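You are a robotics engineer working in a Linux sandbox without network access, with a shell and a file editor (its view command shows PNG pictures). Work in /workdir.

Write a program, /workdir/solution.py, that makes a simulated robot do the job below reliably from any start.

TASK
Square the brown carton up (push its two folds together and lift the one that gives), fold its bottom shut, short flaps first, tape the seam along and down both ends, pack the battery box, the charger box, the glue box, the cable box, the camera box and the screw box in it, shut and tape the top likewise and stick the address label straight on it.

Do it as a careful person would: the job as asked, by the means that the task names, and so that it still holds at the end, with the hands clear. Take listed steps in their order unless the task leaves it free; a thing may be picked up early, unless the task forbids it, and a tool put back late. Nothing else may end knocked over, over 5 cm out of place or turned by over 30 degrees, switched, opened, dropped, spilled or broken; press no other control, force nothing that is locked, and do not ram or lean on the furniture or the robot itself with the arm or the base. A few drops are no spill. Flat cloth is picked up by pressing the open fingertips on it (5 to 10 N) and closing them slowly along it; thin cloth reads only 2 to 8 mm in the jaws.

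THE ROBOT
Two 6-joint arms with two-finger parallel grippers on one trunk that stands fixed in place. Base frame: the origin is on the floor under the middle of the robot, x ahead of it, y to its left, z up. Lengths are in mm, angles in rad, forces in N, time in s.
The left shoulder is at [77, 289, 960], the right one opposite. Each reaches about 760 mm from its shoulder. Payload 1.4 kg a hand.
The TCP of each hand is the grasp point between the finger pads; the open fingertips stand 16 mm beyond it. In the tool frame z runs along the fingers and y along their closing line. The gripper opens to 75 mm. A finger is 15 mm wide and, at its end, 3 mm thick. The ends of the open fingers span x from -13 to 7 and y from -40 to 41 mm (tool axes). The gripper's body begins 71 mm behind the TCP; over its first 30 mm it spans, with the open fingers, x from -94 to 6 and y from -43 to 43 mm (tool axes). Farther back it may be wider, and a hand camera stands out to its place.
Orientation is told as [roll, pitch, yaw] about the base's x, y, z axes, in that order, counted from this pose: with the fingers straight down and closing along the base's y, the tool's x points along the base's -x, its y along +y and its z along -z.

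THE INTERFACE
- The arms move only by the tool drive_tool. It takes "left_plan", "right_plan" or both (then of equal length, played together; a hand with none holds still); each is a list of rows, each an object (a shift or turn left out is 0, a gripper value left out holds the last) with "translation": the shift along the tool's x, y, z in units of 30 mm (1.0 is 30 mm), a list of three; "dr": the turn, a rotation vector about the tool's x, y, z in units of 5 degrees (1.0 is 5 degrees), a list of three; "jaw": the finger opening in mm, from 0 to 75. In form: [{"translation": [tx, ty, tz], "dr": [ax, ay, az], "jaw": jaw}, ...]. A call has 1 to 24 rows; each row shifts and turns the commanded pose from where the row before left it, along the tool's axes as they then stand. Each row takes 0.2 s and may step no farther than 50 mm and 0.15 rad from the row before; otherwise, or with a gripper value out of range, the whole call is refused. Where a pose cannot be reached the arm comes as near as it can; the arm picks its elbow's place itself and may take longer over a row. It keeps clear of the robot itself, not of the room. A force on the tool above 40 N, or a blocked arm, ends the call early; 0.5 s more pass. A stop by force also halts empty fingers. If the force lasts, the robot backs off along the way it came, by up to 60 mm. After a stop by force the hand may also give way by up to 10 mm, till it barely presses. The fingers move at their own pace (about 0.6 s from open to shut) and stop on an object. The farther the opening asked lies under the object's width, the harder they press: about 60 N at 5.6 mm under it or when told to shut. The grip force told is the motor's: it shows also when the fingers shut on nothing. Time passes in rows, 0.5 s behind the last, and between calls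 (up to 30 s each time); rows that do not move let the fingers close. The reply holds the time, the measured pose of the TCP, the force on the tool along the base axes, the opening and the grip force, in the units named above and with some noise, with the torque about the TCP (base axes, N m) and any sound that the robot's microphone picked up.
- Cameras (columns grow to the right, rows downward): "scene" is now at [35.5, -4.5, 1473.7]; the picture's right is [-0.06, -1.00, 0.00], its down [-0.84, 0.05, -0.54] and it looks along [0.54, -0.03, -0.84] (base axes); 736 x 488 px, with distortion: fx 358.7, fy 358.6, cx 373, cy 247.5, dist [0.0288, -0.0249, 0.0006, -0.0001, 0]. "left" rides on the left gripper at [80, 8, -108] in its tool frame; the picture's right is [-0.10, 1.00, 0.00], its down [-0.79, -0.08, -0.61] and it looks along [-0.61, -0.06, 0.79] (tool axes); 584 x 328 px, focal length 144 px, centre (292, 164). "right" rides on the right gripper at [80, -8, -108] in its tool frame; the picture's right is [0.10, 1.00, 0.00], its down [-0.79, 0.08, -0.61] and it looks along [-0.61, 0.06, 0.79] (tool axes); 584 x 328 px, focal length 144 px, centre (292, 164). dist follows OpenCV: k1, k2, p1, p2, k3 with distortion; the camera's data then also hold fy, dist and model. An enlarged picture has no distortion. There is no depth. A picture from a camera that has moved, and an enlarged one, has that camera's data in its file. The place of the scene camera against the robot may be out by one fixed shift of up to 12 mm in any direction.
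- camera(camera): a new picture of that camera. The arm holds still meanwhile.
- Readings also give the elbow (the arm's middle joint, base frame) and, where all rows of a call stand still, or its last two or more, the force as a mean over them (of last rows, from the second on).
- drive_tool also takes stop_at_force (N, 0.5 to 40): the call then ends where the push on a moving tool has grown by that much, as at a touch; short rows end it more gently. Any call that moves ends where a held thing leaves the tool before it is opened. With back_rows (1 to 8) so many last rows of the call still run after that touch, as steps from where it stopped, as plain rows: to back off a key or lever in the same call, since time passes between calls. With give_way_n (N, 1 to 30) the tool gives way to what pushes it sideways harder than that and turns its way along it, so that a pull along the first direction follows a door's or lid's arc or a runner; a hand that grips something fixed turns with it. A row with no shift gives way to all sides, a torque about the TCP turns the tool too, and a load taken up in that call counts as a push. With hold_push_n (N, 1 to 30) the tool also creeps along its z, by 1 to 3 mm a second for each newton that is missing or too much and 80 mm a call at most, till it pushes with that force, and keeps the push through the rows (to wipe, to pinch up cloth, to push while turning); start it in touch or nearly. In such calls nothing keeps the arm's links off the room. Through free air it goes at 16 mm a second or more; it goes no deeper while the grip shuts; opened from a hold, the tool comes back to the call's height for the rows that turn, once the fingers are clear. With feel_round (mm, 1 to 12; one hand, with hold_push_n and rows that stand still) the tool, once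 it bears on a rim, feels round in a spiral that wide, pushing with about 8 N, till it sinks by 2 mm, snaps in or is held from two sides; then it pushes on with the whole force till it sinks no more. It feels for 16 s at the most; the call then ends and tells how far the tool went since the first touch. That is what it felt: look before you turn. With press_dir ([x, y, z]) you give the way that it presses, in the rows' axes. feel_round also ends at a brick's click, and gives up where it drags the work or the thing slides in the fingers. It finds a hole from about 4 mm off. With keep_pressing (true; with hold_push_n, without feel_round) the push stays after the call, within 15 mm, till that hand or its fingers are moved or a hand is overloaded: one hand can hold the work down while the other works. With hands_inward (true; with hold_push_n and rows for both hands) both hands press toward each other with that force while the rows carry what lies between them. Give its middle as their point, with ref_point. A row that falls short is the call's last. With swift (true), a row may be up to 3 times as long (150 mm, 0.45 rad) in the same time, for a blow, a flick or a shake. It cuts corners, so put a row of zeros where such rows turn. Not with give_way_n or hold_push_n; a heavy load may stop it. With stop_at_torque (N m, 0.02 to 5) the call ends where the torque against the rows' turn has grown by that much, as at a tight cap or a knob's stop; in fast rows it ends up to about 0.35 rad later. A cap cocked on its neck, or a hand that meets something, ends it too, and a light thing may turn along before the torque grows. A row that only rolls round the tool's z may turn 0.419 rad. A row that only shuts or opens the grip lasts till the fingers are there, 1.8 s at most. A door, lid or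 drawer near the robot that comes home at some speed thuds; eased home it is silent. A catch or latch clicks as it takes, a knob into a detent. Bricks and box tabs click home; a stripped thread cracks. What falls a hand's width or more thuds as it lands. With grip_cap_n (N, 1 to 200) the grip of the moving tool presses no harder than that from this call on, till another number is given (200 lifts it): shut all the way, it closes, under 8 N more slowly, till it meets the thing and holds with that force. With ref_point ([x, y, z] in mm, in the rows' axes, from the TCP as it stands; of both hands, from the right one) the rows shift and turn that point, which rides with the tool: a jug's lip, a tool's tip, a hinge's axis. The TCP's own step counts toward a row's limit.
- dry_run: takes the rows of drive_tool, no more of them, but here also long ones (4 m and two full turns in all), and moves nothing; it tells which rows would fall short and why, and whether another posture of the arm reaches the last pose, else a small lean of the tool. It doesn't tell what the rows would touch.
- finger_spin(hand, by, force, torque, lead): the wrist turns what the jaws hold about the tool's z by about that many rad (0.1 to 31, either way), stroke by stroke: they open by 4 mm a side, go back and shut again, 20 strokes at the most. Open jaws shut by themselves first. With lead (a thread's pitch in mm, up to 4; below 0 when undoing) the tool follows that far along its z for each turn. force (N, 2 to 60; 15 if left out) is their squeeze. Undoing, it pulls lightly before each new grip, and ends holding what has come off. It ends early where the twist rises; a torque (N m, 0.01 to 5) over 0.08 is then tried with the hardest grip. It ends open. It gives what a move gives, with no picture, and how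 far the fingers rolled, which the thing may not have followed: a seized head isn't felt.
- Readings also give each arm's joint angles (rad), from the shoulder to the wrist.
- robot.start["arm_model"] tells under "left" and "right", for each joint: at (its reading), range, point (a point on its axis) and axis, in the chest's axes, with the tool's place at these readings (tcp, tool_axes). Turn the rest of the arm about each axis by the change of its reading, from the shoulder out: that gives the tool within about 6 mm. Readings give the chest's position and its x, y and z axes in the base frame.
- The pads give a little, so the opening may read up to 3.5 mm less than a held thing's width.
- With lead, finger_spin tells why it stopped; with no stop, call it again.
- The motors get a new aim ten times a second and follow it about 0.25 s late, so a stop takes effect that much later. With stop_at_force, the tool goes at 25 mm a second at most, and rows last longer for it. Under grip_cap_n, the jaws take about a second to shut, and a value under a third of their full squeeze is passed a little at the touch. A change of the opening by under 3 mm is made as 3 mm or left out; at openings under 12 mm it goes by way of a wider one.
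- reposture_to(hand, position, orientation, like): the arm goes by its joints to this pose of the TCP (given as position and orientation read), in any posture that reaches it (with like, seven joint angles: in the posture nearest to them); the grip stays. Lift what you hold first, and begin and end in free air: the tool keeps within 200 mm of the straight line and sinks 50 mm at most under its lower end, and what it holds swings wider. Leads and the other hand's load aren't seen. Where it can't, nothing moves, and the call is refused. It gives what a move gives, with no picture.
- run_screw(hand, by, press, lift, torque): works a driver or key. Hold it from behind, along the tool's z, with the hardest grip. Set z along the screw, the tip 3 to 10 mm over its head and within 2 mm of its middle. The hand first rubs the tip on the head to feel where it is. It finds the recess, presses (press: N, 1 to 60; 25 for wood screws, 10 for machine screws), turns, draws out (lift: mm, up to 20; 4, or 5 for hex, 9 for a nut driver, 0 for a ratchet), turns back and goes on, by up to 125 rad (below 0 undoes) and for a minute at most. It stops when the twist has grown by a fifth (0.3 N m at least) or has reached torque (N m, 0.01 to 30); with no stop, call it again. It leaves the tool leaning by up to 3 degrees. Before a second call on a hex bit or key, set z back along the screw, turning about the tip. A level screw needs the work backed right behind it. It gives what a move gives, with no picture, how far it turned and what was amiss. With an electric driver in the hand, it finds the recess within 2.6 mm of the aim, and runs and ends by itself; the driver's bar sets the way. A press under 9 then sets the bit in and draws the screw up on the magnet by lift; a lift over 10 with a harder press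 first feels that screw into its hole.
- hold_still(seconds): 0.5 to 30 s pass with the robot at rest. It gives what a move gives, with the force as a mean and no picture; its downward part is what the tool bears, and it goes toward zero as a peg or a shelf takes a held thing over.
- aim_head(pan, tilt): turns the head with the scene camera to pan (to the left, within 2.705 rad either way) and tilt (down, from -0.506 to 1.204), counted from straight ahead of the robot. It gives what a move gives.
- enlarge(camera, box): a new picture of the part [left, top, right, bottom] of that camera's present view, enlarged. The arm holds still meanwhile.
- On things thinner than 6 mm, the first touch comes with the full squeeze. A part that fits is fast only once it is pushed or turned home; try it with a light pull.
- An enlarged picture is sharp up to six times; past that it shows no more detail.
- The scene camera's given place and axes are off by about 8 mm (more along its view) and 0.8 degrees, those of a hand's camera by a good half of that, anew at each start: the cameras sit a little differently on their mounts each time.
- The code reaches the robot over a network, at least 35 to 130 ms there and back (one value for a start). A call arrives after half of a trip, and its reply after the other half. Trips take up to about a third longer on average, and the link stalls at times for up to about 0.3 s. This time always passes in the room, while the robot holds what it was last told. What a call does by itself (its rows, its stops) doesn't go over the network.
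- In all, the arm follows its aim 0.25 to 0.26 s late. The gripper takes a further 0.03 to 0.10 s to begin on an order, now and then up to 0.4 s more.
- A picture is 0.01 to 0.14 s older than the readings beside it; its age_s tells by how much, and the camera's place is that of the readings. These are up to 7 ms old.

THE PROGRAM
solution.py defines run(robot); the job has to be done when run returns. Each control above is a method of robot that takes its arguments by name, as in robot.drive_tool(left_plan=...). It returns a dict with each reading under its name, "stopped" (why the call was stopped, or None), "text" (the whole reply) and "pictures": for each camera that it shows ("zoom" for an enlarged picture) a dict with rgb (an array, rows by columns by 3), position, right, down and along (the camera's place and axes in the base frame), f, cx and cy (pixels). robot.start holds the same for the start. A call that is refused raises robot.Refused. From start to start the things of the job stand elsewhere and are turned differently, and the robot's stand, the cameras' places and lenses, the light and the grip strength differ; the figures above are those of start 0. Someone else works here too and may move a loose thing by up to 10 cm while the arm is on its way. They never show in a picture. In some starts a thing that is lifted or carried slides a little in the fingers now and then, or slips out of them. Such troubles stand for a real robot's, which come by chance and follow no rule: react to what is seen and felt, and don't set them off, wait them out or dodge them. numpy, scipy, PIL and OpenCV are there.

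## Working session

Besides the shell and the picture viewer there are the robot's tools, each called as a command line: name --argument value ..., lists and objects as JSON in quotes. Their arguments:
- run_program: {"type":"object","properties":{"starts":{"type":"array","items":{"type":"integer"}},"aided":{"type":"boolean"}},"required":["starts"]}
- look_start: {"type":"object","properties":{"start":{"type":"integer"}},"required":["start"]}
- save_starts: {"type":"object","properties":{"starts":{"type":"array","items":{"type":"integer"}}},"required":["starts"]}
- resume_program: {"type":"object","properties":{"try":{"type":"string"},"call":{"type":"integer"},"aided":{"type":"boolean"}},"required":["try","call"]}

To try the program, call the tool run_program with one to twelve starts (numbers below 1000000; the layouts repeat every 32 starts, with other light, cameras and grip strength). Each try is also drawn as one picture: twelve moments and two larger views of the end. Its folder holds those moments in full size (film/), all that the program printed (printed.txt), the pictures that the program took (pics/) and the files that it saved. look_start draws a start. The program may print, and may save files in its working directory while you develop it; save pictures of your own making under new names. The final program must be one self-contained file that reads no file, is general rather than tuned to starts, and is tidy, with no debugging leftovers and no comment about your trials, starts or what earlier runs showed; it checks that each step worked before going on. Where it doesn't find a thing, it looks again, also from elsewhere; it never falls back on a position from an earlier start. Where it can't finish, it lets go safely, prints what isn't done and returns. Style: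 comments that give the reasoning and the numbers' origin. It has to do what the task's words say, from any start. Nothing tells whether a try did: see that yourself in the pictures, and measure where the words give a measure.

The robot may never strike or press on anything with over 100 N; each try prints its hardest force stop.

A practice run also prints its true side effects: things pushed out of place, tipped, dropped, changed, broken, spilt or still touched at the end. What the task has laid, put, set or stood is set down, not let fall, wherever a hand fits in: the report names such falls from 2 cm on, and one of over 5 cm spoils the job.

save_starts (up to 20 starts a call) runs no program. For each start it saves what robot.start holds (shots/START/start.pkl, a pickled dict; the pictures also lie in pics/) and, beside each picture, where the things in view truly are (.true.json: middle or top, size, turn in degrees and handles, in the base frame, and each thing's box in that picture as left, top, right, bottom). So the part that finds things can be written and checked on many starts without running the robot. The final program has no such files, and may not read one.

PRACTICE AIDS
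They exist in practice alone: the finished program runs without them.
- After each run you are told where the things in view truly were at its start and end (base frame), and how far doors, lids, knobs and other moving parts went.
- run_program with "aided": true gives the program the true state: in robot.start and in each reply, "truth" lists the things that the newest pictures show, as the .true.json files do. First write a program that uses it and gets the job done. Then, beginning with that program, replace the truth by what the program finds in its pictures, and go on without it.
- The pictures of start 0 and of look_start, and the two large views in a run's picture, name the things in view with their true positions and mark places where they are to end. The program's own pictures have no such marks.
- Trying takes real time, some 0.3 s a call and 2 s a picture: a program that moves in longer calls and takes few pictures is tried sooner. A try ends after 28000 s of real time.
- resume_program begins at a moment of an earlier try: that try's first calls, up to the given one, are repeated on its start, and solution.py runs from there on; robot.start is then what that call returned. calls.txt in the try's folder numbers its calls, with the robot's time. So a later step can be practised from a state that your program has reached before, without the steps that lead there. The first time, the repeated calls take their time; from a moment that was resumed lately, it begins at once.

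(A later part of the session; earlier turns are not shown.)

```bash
        """Two fingertips press on the flat carton, 4 N each, and take it along."""
        arms, start = self.arms, self.carton[:3]
        across, blocks = turn(Z, -(start[2] + wrap(end[2] - start[2]) / 2)) @ Y, self.scene.blocks("carton")

        def poses(hand, option):
            spot = vec(0, -HALF_WIDE, TABLE + 2 * CARD) + SIDE[hand] * option[0] * across
            way = [local(flat_between(start, end, t), *spot) for t in np.linspace(0, 1, 5)]
            facing = heading(way[2] - vec(60, 300 * SIDE[hand], 0))
            return [tip_at(point, leaning(facing, option[1], 0, 60 * SIDE[hand])) for point in way]

        def rating(hand, option):
            return min(self.scene.room(hand, pose, blocks, (0, 0, -4)) for pose in poses(hand, option)[::2])

        spreads = (150, 110) if abs(across[1]) > 0.8 else (110,)
        ways = both(lambda hand: poses(hand, best_of(itertools.product(spreads, (15, 30, 45, 0, 55)), functools.partial(rating, hand))[0]))
        for hand in HANDS:
            self.scene.go(hand, shifted(ways[hand][0], 35 * Z), jaw=0)
        arms.together(lambda hand: shifted(ways[hand][0], 12 * Z), step=12)
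        arms.together(lambda hand: ways[hand][0], lambda hand: -4 * Z, step=4)
        slip = both(lambda hand: (arms.spot(hand) - arms.spot(hand, ways[hand][0])) * (1, 1, 0))
        arms.follow(both(lambda hand: [shifted(pose, slip[hand]) for pose in ways[hand][1:]]), step=8)
        for _ in range(2):
            # Friction holds the soft arms back: they go on by what they lack.
            lack = both(lambda hand: (arms.spot(hand, ways[hand][-1]) + slip[hand] - arms.spot(hand)) * (1, 1, 0))
            arms.together(lambda hand: shifted(arms.goal(hand), 0.8 * lack[hand]), step=6)
        arms.together(lambda hand: shifted(arms.goal(hand), -arms.lag(hand) * (1, 1, 0)))
        arms.together(lambda hand: shifted(arms.goal(hand), 35 * Z), lambda hand: 0 * Z, step=9)
        self.expect(slice(3), end)

    def lay_ready(self):
        """Drag the flat carton to the squaring place, 30 degrees at most at a time."""
        self.see_flat()
        stops = self.plan.drag_route(self.carton[:3]) if distance(self.carton, self.plan.squaring) > 12 else []
        for stop in stops:
            for _ in range(8):
                if distance(self.carton, stop) < (12 if stop is stops[-1] else 25):
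                    break
                self.slide_flat(flat_between(self.carton, stop, 30 / max(30, abs(wrap(stop[2] - self.carton[2])))))
                self.see_flat()
            else:
                raise Failed("the flat carton does not follow the fingers")

    # ---- squaring up

    def hold_ledge(self):
        """The lower layer's flap juts 4 mm beyond the upper one's, with a gap between them: the left fingertip feels
        for the table, goes into that gap and holds the lower layer down."""
        arms, scene = self.arms, self.scene
        arms.arm["left"].point = TIP_CORNER
        scene.go("left", ledge_pose(self.carton, -150, TABLE + 30), jaw=0, but=["carton"] * (self.carton[WALLS] < 10))
        if not scene.locate("carton", [scene.look("left")], (4, 4, 1), play=10):
            raise Failed("the carton is not where it was")
        place = self.carton[:3]
        arms.line("left", ledge_pose(place, -150, TABLE + 10), step=10)
        arms.settle("left")
        arms.line("left", ledge_pose(place, -150, TABLE - 5), step=4)
        table = arms.spot("left")[2]
        for ahead in (-146, -129):
            arms.line("left", ledge_pose(place, ahead, table + 6), step=4)
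            arms.settle("left", within=1, tries=3)
        arms.line("left", ledge_pose(place, -129, table + 3), push=turn(Z, place[2]) @ LEDGE_PUSH, rows=5)

    def raise_wall(self, place, angles, table, force=1.5):
        push = turn(Z, place[2]) @ vec(0, sin(angles[-1] + 30), cos(angles[-1])) * force
        self.arms.follow({"right": [lifting_pose(place, angle, table) for angle in angles]}, push={"right": push}, step=6)

    def square_once(self):
        arms, scene, table = self.arms, self.scene, TABLE + 2.5
        self.hold_ledge()
        place, walls, K = self.carton[:3], self.carton[WALLS], turn(Z, self.carton[2])
        if walls < 25:
            beside = shifted(lifting_pose(place, 0), -K @ Y * 17)
            scene.go("right", shifted(beside, 30 * Z), jaw=0, but=["carton"])
            arms.line("right", shifted(beside, 10 * Z), step=10)
            arms.settle("right", within=2, tries=2)
            arms.line("right", shifted(beside, -3 * Z), push=-4 * Z, step=4)
            table = arms.spot("right")[2]
            arms.line("right", tip_at(local(place, -35, -286, table), beside[1]), push=K @ vec(0, 5, -4), step=3)
            self.raise_wall(place, (3, 6, 10), table, 3)
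            self.raise_wall(place, (15, 20, 30, 40), table)
            self.expect(WALLS, 38)
            if not scene.locate("carton", [scene.look_closer("carton")], (8, 8, 3, 10)) or self.carton[WALLS] < 20:
                self.raise_wall(place, (30, 20, 10, 3), table, 0)
                self.expect(WALLS, 2)
                raise Failed("the right fold did not give")
            walls = 40
        else:
            walls = max(walls - 25, 20)
            scene.go("right", shifted(lifting_pose(place, walls), -K @ Y * 40), jaw=0, but=["carton"])
        # The creases spring back by a third, and less the longer they are held: so the walls go as far as they can.
        self.raise_wall(place, np.linspace(walls, 90, 6), table)
        self.raise_wall(place, (105, 120, 135, 148), table)
        arms.hold(8)
        self.raise_wall(place, (135, 120, 105, 90, 75, 60), table, 0)
        arms.shift("right", K @ vec(0, -50, 20))
        arms.line("left", arms.goal("left"), push=0 * Z, rows=3)
        arms.shift("left", K @ vec(-20, 0, 35), step=10)
        self.expect(WALLS, 88)

    def square_up(self):
        for _ in range(4):
            if self.carton[WALLS] < 25:
                self.expect(WALLS, 2)
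                self.lay_ready()
            self.square_once()
            self.arms.arm["left"].point = TIP
            self.check_carton(*(np.r_[self.carton[:3], walls, self.carton[4:]] for walls in (55, 5)))
            if self.carton[WALLS] > 85:
                return
        raise Failed("the walls spring back")

    # ---- moving the carton

    def carry(self, way):
        """Both fingertips squeeze the end walls with 10 N and take the carton through these stops."""
        arms = self.arms
        leans, mark = self.plan.pokes(way, self.scene.blocks("carton"))
        if mark < -0.6:
            raise Failed("the hands cannot get at the carton's ends")

        def go(stop, off=0.0, squeeze=0.0, lift=0.0, **options):
            arms.together(lambda hand: poke_pose(hand, stop, leans[hand], off),
                          lambda hand: turn(Z, stop[1]) @ Y * -SIDE[hand] * squeeze + lift * Z, **options)

        for hand in HANDS:
            self.scene.go(hand, poke_pose(hand, way[0], leans[hand], 40), jaw=0)
        if not self.scene.locate("carton", [self.scene.look(hand) for hand in HANDS], (8, 8, 3, 3), play=15):
            raise Failed("the carton is not where it was")
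        way = [(poke_point(self.carton, self.tipped, 0) * (1, 1, 0) - poke_point(way[0][0].tolist()[:2] + [0], self.tipped, 0) * 0, 0, 0)][:0] + way
        go(way[0], 17)
        arms.settle(*HANDS, within=2, tries=2)
        go(way[0], 2, step=5)
        go(way[0], squeeze=10, rows=4)
        if abs(np.linalg.norm(arms.spot("left") - arms.spot("right")) - 2 * (HALF_LONG + CARD)) > 15:
            raise Failed("the fingertips are not on the end walls")
        lift = (1.5 + 0.8 * len(self.packed)) / 2
        for stop in way[1:]:
            go(stop, squeeze=10, lift=0 if stop is way[-1] else lift, step=10, swing=3)
        go(way[-1], rows=4)
        go(way[-1], 40, step=8)

    def move_to(self, place):
        for _ in range(3):
            if distance(self.carton, place) < 14:
                return
            self.carry(moving_way(self.carton, place, self.tipped))
            self.expect(slice(3), place)
            self.check_carton()
        raise Failed("the carton does not go where it should")

    def tip_till(self, tipped):
        self.check_carton()
        for _ in range(5):
            if self.tipped == tipped:
                return
            self.move_to(self.plan.tipping)
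            before = self.carton
            self.carry(tipping_way(self.carton, self.plan.tipping, self.tipped))
            self.expect([0, 1, 2, TIPPED], (*self.plan.tipping, self.tipped + 1))
            self.check_carton(before)
        raise Failed("the carton does not tip over")

    # ---- flaps

    def fold(self, pose_of, normal_of, angles, force, most):
        """Both fingertips follow their flaps; each pushes the harder the more its flap lags."""
        arms, forces = self.arms, both(lambda hand: force)
        for last, angle in zip(angles, angles[1:]):
            for via in ((last + angle) / 2, angle, angle):
                arms.follow(both(lambda hand: [pose_of(hand, via), pose_of(hand, angle)]), step=9,
                            push=both(lambda hand: forces[hand] * normal_of(hand, angle)))
                lags = both(lambda hand: arms.lag(hand) @ normal_of(hand, angle))
                forces = both(lambda hand: np.clip(forces[hand] + 0.2 * lags[hand], 1, most))
                if max(lags.values()) < 8 or min(forces[hand] for hand in HANDS if lags[hand] >= 8) == most:
                    break

    def come_to_flaps(self, pose_of, normal_of, angle):
        for hand in HANDS:
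            self.scene.go(hand, shifted(pose_of(hand, angle, 18), 35 * Z), jaw=0)
        self.arms.together(lambda hand: pose_of(hand, angle, 18), step=12)
        self.arms.settle(*HANDS, within=2.5, tries=2)
        self.arms.together(lambda hand: pose_of(hand, angle), lambda hand: 2 * normal_of(hand, angle), step=6)

    def fold_short_flaps(self):
        """They stay shut only after they have been bent far in and held there."""
        self.check_carton()
        self.move_to(self.plan.tipping if self.tipped == 1 else self.plan.packing)
        arms, place, top, entries = self.arms, self.carton[:3], TOP[self.tipped], self.flaps(short=True)

        def pose_of(hand, angle, off=3.0):
            return short_flap_pose(hand, place, top, angle, off)

        def normal_of(hand, angle):
            return turn(Z, place[2]) @ vec(0, -SIDE[hand] * cos(angle), -sin(angle))

        first = min(0, *self.carton[entries])
        self.come_to_flaps(pose_of, normal_of, first)
        self.fold(pose_of, normal_of, (first, 20, 40, 60, 90, 120, 140, 155), 3, 4)
        arms.hold(4)
        arms.follow(both(lambda hand: [pose_of(hand, angle) for angle in (130, 100, 70, 50)]), push=both(lambda hand: 0 * Z), step=10)
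        arms.together(lambda hand: shifted(arms.goal(hand), 75 * Z - 30 * normal_of(hand, 0)), step=20)
        self.expect(entries, 88)
        self.check_carton()

    def crease_long_flaps(self):
        """Held shut for a while, they spring back to about 53 degrees: near enough for one hand to shut both."""
        self.check_carton()
        self.move_to(self.plan.tipping if self.tipped == 1 else self.plan.packing)
        arms, place, top, entries = self.arms, self.carton[:3], TOP[self.tipped], self.flaps(short=False)

        def pose_of(hand, angle, off=3.0):
            return long_flap_pose(hand, place, top, angle, off)

        def normal_of(hand, angle):
            return turn(Z, place[2]) @ vec(SIDE[hand] * cos(angle), 0, -sin(angle))

        first = min(self.carton[entries]) - 3
        self.come_to_flaps(pose_of, normal_of, first)
        self.fold(pose_of, normal_of, np.linspace(first, 90, 7), 5, 11)
        arms.together(lambda hand: pose_of(hand, 90), lambda hand: -9 * Z, rows=2)
        arms.hold(7)
        away = both(lambda hand: turn(Z, place[2]) @ Y * SIDE[hand])
        arms.follow(both(lambda hand: [pose_of(hand, 70), pose_of(hand, 45), shifted(pose_of(hand, 45), 20 * away[hand] + 25 * Z),
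                                       shifted(pose_of(hand, 45), 150 * away[hand] + 25 * Z)]), push=both(lambda hand: 0 * Z), step=12)
        self.expect(entries, 53)
        self.check_carton()
        if min(self.carton[entries]) < 42:
            raise Failed("a long flap springs back too far")

    # ---- tape

    def see_gun_in_hand(self):
        if not self.holds("right"):
            raise Failed("the tape gun was lost")
        views = [self.scene.look("right"), self.scene.look_closer("slip")]
        if not self.scene.locate("slip", views, (3, 1, 3, 2, 6, 3), play=15):
            raise Failed("the tape gun does not sit in the hand as it should")
        held = gun_in_hand(self.world["slip"])
        self.note_grip("right", "gun", inverse(held))
        self.arms.arm["right"].point = held[0] + held[1] @ ROLLER
        return held

    def shut_long_flaps(self, place, top):
        """The open left fingers come down astride the seam and close in as the flaps go down."""
        arms = self.arms
        arms.arm["left"].point = TIP_CORNER
        self.scene.go("left", straddle_pose(place, top, 75), jaw=75)
        arms.settle("left", within=2, tries=2)
        arms.line("left", straddle_pose(place, top, 44), step=10, jaw=68)
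        for above, jaw, push in ((32, 58, (0, 0, -5)), (18, 48, (0, 0, -9)), (0, 42, (0, -2.5, -11))):
            arms.line("left", straddle_pose(place, top, above), push=turn(Z, place[2]) @ push, step=6, jaw=jaw, rows=2)
        if arms.lag("left")[2] < -12:
            raise Failed("the long flaps do not go down")

    def lay_tape(self):
        """Up the far right end wall, along the seam and down the other end, never leaving the card: tape holds only
        where the roller has pressed it, and is cut as soon as it is pulled off the card. The soft hold lets the
        carton slide a little, so both edges are found by feel."""
        arms, scene, place, top = self.arms, self.scene, self.carton[:3], TOP[self.tipped]
        K, held, aside = turn(Z, place[2]), inverse(self.held["right"][1]), 0.0

        def roll(along, height, pitch, push=(0, 0), step=7):
            nonlocal aside
            arms.line("right", taping_pose(place, held, along, height, pitch, aside), push=K @ vec(0, *push), step=step, swing=4)
            if not self.holds("right"):
                raise Failed("the tape gun was lost")
            off, along, height = K.T @ (arms.spot("right") - vec(*place[:2], 0))
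            aside = np.clip(aside - 0.5 * off, -14, 14)
            return along, height

        scene.go("right", taping_pose(place, held, -190, top - 20, 25))
        self.shut_long_flaps(place, top)
        roll(-160, top - 55, 25, step=15)
        held = self.see_gun_in_hand()
        roll(-150, top - 55, 25)
        arms.settle("right", within=3)
        arms.heard = ""
        wall, _ = roll(-135, top - 55, 25, (4, 0))
        wall, _ = roll(wall, top - 55, 25, (4, 0))
        wall, _ = roll(wall, top - 12, 25, (4, 1))
        for up in range(-6, 24, 4):
            along, _ = roll(wall, top + up, 25, (4, 1))
            if along > wall + 10:
                break
        _, height = roll(along + 8, top + 12, 22, (1, -4))
        for along in (70, 105):
            _, height = roll(wall + along, height, 20, (1, -6))
        # The tape now holds the flaps; the left hand makes way and holds the carton by the far flap.
        arms.shift("left", 40 * Z, push=0 * Z, step=10)
        arms.arm["left"].point = TIP
        scene.go("left", pin_pose(place, top, 40), jaw=0, but=["carton"])
        arms.line("left", pin_pose(place, top, 0), push=-11 * Z, step=6)
        for along, pitch in ((140, 10), (175, 0), (205, -25), (235, -50)):
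            _, height = roll(wall + along, height, pitch, (1, -6))
        for beyond in range(245, 285, 4):
            along, lower = roll(wall + beyond, height, -55, (1, -4))
            if lower < height - 8:
                break
        along, _ = roll(along, lower - 5, -58, (-4, -1))
        along, _ = roll(along, top - 30, -58, (-4, -1))
        along, _ = roll(along, top - 54, -58, (-4, -1))
        roll(along + 30, top - 54, -50)
        roll(along + 30, top + 60, -40, step=12)
        arms.shift("left", vec(0, 30, 40), push=0 * Z, step=12)
        self.expect(np.r_[self.flaps(short=True), self.flaps(short=False)], 90)

    def tape(self):
        self.check_carton()
        if self.holds("right") and distance(self.carton, self.plan.taping) > 30:
            self.park("gun")
        if not self.holds("right"):
            self.move_to(self.plan.taping)
            self.world["slip"] = np.zeros(6)
            self.fetch("gun")
            self.check_carton()
        self.lay_tape()
        self.scene.rest("left")
        self.put("right", self.world["gun"])
        self.check_carton()

    # ---- packing

    def pack(self, name):
        arms, scene = self.arms, self.scene
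        if not self.holds("left"):
            self.check_carton()
            self.move_to(self.plan.packing)
        self.fetch(name)
        place, grasp = self.carton[:3], self.held["left"][1]
        entry = best_of((entry_pose(place, lean) for lean in (12, 18, 24, 30)), lambda pose: scene.room("left", pose, []))[0]
        inside = packing_pose(place, name, grasp)
        scene.go("left", entry)
        arms.settle("left", within=3, tries=2)
        arms.line("left", blend(entry, inside, 0.8), step=15)
        self.lower("left", inside)
        self.packed.add(name)
        arms.grip("left", arms.width("left") + 9, grip_cap_n=200)
        arms.line("left", blend(inside, entry, 0.2), step=8)
        arms.line("left", entry, step=20)

    # ---- label

    def take_label(self, roll):
        arms, scene = self.arms, self.scene
        scene.go("left", label_pose(self.world["label"], -95, LABEL_HEIGHT + 10, roll), jaw=26)
        place = self.world["label"]
        arms.line("left", label_pose(place, -75, LABEL_HEIGHT, roll), step=12)
        arms.settle("left")
        arms.line("left", label_pose(place, LABEL_GRIP, LABEL_HEIGHT, roll), step=6)
        arms.settle("left", tries=2)
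        arms.grip("left", 0)
        self.held["left"] = "label", roll
        arms.follow({"left": [label_pose(place, LABEL_GRIP - back, LABEL_HEIGHT + up, roll) for back, up in ((10, 8), (30, 25), (60, 60), (100, 150))]}, step=7)
        # It hangs on from the fingertips, sagging a little.
        arms.arm["left"].carried = np.array([(0, 0.2 * roll / 90 * z, 16 + z, 38) for z in (30, 70)])

    def stick_label(self):
        """On the near long flap, long side along the seam, as the board shows it."""
        arms, scene = self.arms, self.scene
        self.check_carton()
        if not scene.locate("label", [scene.look_closer("label")], (8, 8, 3)):
            scene.find("label")
        blocks = [scene.block_of("carton")]
        roll, _ = best_of((90, -90), lambda roll: min(scene.room("left", label_pose(self.world["label"], along, LABEL_HEIGHT, roll), blocks, jaw=26)
                                                      for along in (-95, LABEL_GRIP)))
        self.take_label(roll)
        top, spot = TOP[3], vec(*local(self.carton, -42, 0, 0)[:2], self.carton[2] - 90)
        scene.go("left", label_pose(spot, -11, top + 110, roll))
        arms.line("left", label_pose(spot, -11, top + 88, roll))
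        arms.settle("left")
        arms.follow({"left": [label_pose(spot, along, top + up, roll) for along, up in ((-11, 70), (-21, 55), (-31, 35), (-39, 15), (-42, 5))]}, step=6)
        arms.arm["left"].carried = EMPTY

        def dab(along, across, then=lambda: None):
            pose = tip_at(local(spot, along, across, top), leaning(spot[2], -25, 25))
            arms.line("right", shifted(pose, 12 * Z), step=15)
            arms.line("right", pose, push=-4 * Z, step=4)
            then()
            arms.line("right", shifted(pose, 12 * Z), push=0 * Z, step=6)

        def let_go():
            arms.grip("left", 14)
            arms.line("left", label_pose(spot, -85, top + 8, roll), step=5)
            self.forget("left")

        scene.go("right", tip_at(local(spot, 42, 0, top + 40), leaning(spot[2], -25, 25)), jaw=0)
        dab(42, 0, let_go)
        arms.line("left", label_pose(spot, -130, top + 50, roll))
        scene.rest("left")
        for along, across in ((0, 0), (-42, 22), (-42, -22), (42, -22), (42, 22)):
            dab(along, across)
        arms.shift("right", 40 * Z)
        self.check_carton()
        self.world["label"] = np.r_[spot, top]
        if not scene.locate("label", [scene.look_closer("carton")]):
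            raise Failed("the label is not on the carton")

    def return_gun(self):
        for _ in range(4):
            self.refind("gun")
            if self.holds("right"):
                self.put("right", self.gun_home)
            # Well within the 50 mm and 30 degrees that are allowed.
            if np.linalg.norm((self.world["gun"] - self.gun_home)[:2]) < 25 and abs(wrap(self.world["gun"][2] - self.gun_home[2])) < 15:
                return
            blocks = self.scene.blocks("gun")
            self.take("gun", best_of(grasps_for("gun"), lambda grasp: min(self.plan.grasp_room("gun", state, grasp, blocks)
                                                                         for state in (self.world["gun"], self.gun_home)))[0])
        raise Failed("the tape gun could not be put back")

    # ---- the whole

    def steps(self):
        closing = lambda end: [(f"fold the short {end} flaps", self.fold_short_flaps), (f"fold the long {end} flaps", self.crease_long_flaps),
                               (f"tape the {end}", self.tape)]
        return [("look round", self.look_round), ("make room", self.make_room), ("square the carton up", self.square_up),
                ("turn its bottom up", lambda: self.tip_till(1)), *closing("bottom"), ("stand it upright", lambda: self.tip_till(3)),
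                *((f"pack the {name} box", functools.partial(self.pack, name)) for name in BOXES),
                *closing("top"), ("stick the label on", self.stick_label), ("put the tape gun back", self.return_gun),
                ("clear the hands", self.scene.rest)]

    def back_off(self):
        """Stop pushing, then draw the hands back along their fingers and up."""
        arms = self.arms
        arms.together(arms.pose, lambda hand: 0 * Z, rows=3)
        for hand in HANDS:
            if not self.holds(hand):
                self.forget(hand)
            p, R = arms.goal(hand)
            away = best_of(((p - back * R[:, 2] + up * Z, R) for back, up in ((35, 35), (0, 45), (40, 0), (0, 0))),
                           lambda pose: 1 + self.scene.room(hand, pose, []))[0]
            arms.line(hand, away, step=12)

    def attempt(self, name, step):
        """Each step begins by looking, so after a mishap it can simply be begun again."""
        for _ in range(3):
            try:
                step()
                return True
            except (Failed, self.robot.Refused) as trouble:
                print(f"{name}: {trouble}")
            try:
                self.back_off()
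            except (Failed, self.robot.Refused) as trouble:
                print(f"backing off: {trouble}")
        return False


def run(robot):
    job = Job(robot)
    steps = job.steps()
    for k, (name, step) in enumerate(steps):
        if not job.attempt(name, step):
            print("Not done:", "; ".join(name for name, _ in steps[k:]))
            return
    print("The parcel is packed, taped and labelled.")
E
python3 - <<'E'
s=open('/workdir/src/job.py').read()
s=s.replace("        way = [(poke_point(self.carton, self.tipped, 0) * (1, 1, 0) - poke_point(way[0][0].tolist()[:2] + [0], self.tipped, 0) * 0, 0, 0)][:0] + way\n","        way = way_from(self.carton)\n")
s=s.replace('''    def carry(self, way):
        """Both fingertips squeeze the end walls with 10 N and take the carton through these stops."""
        arms = self.arms
''','''    def carry(self, way_from):
        """Both fingertips squeeze the end walls with 10 N and take the carton through the stops that way_from gives."""
        arms, way = self.arms, way_from(self.carton)
''').replace("self.carry(moving_way(self.carton, place, self.tipped))","self.carry(lambda start: moving_way(start, place, self.tipped))").replace("self.carry(tipping_way(self.carton, self.plan.tipping, self.tipped))","self.carry(lambda start: tipping_way(start, self.plan.tipping, self.tipped))")
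open('/workdir/src/job.py','w').write(s)
s=open('/workdir/src/things.py').read()
s=s.replace("GUN_HEIGHT, GUN_WEIGHT = TABLE + 29, 4.4","GUN_HEIGHT, GUN_WEIGHT, GUN_BALANCE = TABLE + 29, 4.4, vec(20, 0, 0)").replace("LABEL, LABEL_HEIGHT = (114.0, 76.0), 815.0","# The label juts 24 mm from its feeder; the fingertips take the first 12.\nLABEL, LABEL_HEIGHT, LABEL_GRIP = (114.0, 76.0), 815.0, -45.0")
open('/workdir/src/things.py','w').write(s)
s=open('/workdir/src/poses.py').read()
s=s.replace("def frame_of(",'def hand_for(name):\n    return "right" if name == "gun" else "left"\n\n\ndef frame_of(')
open('/workdir/src/poses.py','w').write(s)
s=open('/workdir/src/bot.py').read()
s=s.replace("TIP, np.zeros((0, 4))","TIP, EMPTY").replace("TRIM_LIMIT =","EMPTY = np.zeros((0, 4))\nTRIM_LIMIT =")
open('/workdir/src/bot.py','w').write(s)
s=open('/workdir/src/room.py').read()
s=s.replace("carried=np.zeros((0, 4))","carried=EMPTY")
open('/workdir/src/room.py','w').write(s)
E
cat > mk.sh <<'E'
#!/bin/bash
# mk.sh [extra files]: build solution.py from src (+ dev extras)
cd /workdir; ./build.sh src/core.py src/bot.py src/things.py src/see.py src/find.py src/room.py src/poses.py src/scene.py src/plan.py src/job.py "$@"
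E
chmod +x mk.sh; ./mk.sh; wc -l solution.py
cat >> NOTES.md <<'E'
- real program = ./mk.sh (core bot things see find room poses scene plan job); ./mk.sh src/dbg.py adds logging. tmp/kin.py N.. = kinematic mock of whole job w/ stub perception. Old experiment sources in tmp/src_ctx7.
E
```

```text
1963 solution.py
```

```bash
cd /workdir && ls -la . src tmp | head -120 && cat mk.sh && wc -l src/*.py
```

```text
.:
total 164
drwxr-xr-x  8 agent agent  4096 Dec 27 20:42 .
drwxr-xr-x 22 root  root   4096 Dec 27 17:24 ..
-rwxr-xr-x  1 agent agent   111 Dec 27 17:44 build.sh
-rwxr-xr-x  1 agent agent   226 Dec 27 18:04 chk.sh
-rwxr-xr-x  1 agent agent   227 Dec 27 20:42 mk.sh
drwxr-xr-x  2 agent agent  4096 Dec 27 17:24 pics
-rwxr-xr-x  1 agent agent   294 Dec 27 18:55 rchk.sh
-rwxr-xr-x  1 agent agent   318 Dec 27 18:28 res.sh
drwxr-xr-x 65 agent agent  4096 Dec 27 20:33 runs
drwxr-xr-x 34 agent agent  4096 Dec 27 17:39 shots
-rw-r--r--  1 agent agent 98707 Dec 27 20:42 solution.py
drwxr-xr-x  2 agent agent  4096 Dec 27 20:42 src
drwxr-xr-x  3 agent agent  4096 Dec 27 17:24 start0
drwxr-xr-x  3 agent agent  4096 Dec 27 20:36 tmp

src:
total 132
drwxr-xr-x 2 agent agent  4096 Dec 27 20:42 .
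drwxr-xr-x 8 agent agent  4096 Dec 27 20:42 ..
-rw-r--r-- 1 agent agent  9613 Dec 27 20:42 bot.py
-rw-r--r-- 1 agent agent  4706 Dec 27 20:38 core.py
-rw-r--r-- 1 agent agent  6520 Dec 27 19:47 dev.py
-rw-r--r-- 1 agent agent  4501 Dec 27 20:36 find.py
-rw-r--r-- 1 agent agent 30607 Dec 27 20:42 job.py
-rw-r--r-- 1 agent agent  9550 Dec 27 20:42 plan.py
-rw-r--r-- 1 agent agent  7709 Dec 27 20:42 poses.py
-rw-r--r-- 1 agent agent  3732 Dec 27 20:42 room.py
-rw-r--r-- 1 agent agent 11424 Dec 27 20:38 scene.py
-rw-r--r-- 1 agent agent 11894 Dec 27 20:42 see.py
-rw-r--r-- 1 agent agent  4971 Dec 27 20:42 things.py

tmp:
total 9236
drwxr-xr-x 3 agent agent    4096 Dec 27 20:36 .
drwxr-xr-x 8 agent agent    4096 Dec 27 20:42 ..
-rw-r--r-- 1 agent agent     867 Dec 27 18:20 ancal.py
-rw-r--r-- 1 agent agent     771 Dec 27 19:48 blk.py
-rw-r--r-- 1 agent agent    2549 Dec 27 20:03 box.py
-rw-r--r-- 1 agent agent    1274 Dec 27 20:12 c1.py
-rw-r--r-- 1 agent agent    1889 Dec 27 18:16 cal1.py
-rw-r--r-- 1 agent agent    1868 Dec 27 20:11 col.py
-rw-r--r-- 1 agent agent    1592 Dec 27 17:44 e1.py
-rw-r--r-- 1 agent agent    1628 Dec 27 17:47 e2.py
-rw-r--r-- 1 agent agent    1714 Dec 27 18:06 e3.py
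-rw-r--r-- 1 agent agent     585 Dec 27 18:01 e4.py
-rw-r--r-- 1 agent agent    1622 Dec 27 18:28 e5.py
-rw-r--r-- 1 agent agent     917 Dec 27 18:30 e6.py
-rw-r--r-- 1 agent agent     956 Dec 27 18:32 e7.py
-rw-r--r-- 1 agent agent     654 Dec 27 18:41 e8.py
-rw-r--r-- 1 agent agent     583 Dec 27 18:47 e9.py
-rw-r--r-- 1 agent agent     673 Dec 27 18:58 f1.py
-rw-r--r-- 1 agent agent     168 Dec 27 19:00 f2.py
-rw-r--r-- 1 agent agent     815 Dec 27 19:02 f3.py
-rw-r--r-- 1 agent agent     862 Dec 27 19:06 f4.py
-rw-r--r-- 1 agent agent    1290 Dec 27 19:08 f5.py
-rw-r--r-- 1 agent agent     991 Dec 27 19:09 f6.py
-rw-r--r-- 1 agent agent     720 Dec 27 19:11 f7.py
-rw-r--r-- 1 agent agent     998 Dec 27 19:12 f8.py
-rw-r--r-- 1 agent agent    1254 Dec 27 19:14 f9.py
-rw-r--r-- 1 agent agent     468 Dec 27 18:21 fit2.py
-rw-r--r-- 1 agent agent    1535 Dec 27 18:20 fitcal.py
-rw-r--r-- 1 agent agent     877 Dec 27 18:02 fr.py
-rw-r--r-- 1 agent agent     837 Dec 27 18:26 fr2.py
-rw-r--r-- 1 agent agent     969 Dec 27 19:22 g1.py
-rw-r--r-- 1 agent agent     907 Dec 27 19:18 g2.py
-rw-r--r-- 1 agent agent    1155 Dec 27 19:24 g3.py
-rw-r--r-- 1 agent agent    1205 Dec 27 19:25 g4.py
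-rw-r--r-- 1 agent agent     488 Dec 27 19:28 g5.py
-rw-r--r-- 1 agent agent     936 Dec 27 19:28 g6.py
-rw-r--r-- 1 agent agent    1847 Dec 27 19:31 g7.py
-rw-r--r-- 1 agent agent    1997 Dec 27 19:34 g8.py
-rw-r--r-- 1 agent agent    1813 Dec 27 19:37 g9.py
-rw-r--r-- 1 agent agent     738 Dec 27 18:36 gm.py
-rw-r--r-- 1 agent agent    1404 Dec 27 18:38 gs.py
-rw-r--r-- 1 agent agent     707 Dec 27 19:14 gs2.py
-rw-r--r-- 1 agent agent    1793 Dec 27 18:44 gunh.py
-rw-r--r-- 1 agent agent 1078148 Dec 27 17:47 gunpics.pkl
-rw-r--r-- 1 agent agent    3708 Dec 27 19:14 h2.py
-rw-r--r-- 1 agent agent    1334 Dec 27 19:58 h3.py
-rw-r--r-- 1 agent agent     738 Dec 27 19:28 inhand.py
-rw-r--r-- 1 agent agent     473 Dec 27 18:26 jl.py
-rw-r--r-- 1 agent agent     800 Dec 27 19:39 k1.py
-rw-r--r-- 1 agent agent    1545 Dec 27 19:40 k2.py
-rw-r--r-- 1 agent agent    1723 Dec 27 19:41 k3.py
-rw-r--r-- 1 agent agent    2457 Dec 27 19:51 k4.py
-rw-r--r-- 1 agent agent    2928 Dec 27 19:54 k5.py
-rw-r--r-- 1 agent agent     934 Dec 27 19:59 k6.py
-rw-r--r-- 1 agent agent    1108 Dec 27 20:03 k7.py
-rw-r--r-- 1 agent agent    1889 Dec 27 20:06 k8.py
-rw-r--r-- 1 agent agent    1245 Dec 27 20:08 k9.py
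-rw-r--r-- 1 agent agent     835 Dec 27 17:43 kin0.py
-rw-r--r-- 1 agent agent    1487 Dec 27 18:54 lay.py
-rw-r--r-- 1 agent agent     798 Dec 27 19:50 lg.py
-rw-r--r-- 1 agent agent   16539 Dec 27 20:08 log.pkl
-rw-r--r-- 1 agent agent 3361098 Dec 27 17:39 m0.png
-rw-r--r-- 1 agent agent    2220 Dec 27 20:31 m1.py
-rw-r--r-- 1 agent agent    1639 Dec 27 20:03 m2.py
-rw-r--r-- 1 agent agent     387 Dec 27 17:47 map.py
-rw-r--r-- 1 agent agent    1937 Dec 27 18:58 mock.py
-rw-r--r-- 1 agent agent     629 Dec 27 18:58 mockr.py
-rw-r--r-- 1 agent agent     389 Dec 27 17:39 mont.py
-rw-r--r-- 1 agent agent   64864 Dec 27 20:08 old.py
-rw-r--r-- 1 agent agent    2619 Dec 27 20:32 p1.py
-rw-r--r-- 1 agent agent     754 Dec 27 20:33 p2.py
-rw-r--r-- 1 agent agent  140767 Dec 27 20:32 probe.pkl
-rw-r--r-- 1 agent agent     484 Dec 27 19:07 r1.py
-rw-r--r-- 1 agent agent     238 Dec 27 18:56 r2.py
-rw-r--r-- 1 agent agent     945 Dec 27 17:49 rect.py
-rw-r--r-- 1 agent agent    1245 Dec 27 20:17 ref18.pkl
-rw-r--r-- 1 agent agent    1245 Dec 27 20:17 ref19.pkl
-rw-r--r-- 1 agent agent    1185 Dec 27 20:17 ref20.pkl
-rw-r--r-- 1 agent agent    1245 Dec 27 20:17 ref26.pkl
-rw-r--r-- 1 agent agent    1245 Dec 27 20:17 ref7.pkl
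-rw-r--r-- 1 agent agent    5931 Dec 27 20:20 refs.pkl
drwxr-xr-x 2 agent agent    4096 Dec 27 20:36 src_ctx7
-rw-r--r-- 1 agent agent   97140 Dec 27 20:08 states.pkl
-rw-r--r-- 1 agent agent     931 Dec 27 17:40 stats.py
#!/bin/bash
# mk.sh [extra files]: build solution.py from src (+ dev extras)
cd /workdir; ./build.sh src/core.py src/bot.py src/things.py src/see.py src/find.py src/room.py src/poses.py src/scene.py src/plan.py src/job.py "$@"
   204 src/bot.py
   153 src/core.py
   119 src/dev.py
    83 src/find.py
   622 src/job.py
   171 src/plan.py
   150 src/poses.py
    82 src/room.py
   199 src/scene.py
   200 src/see.py
    99 src/things.py
  2082 total
```

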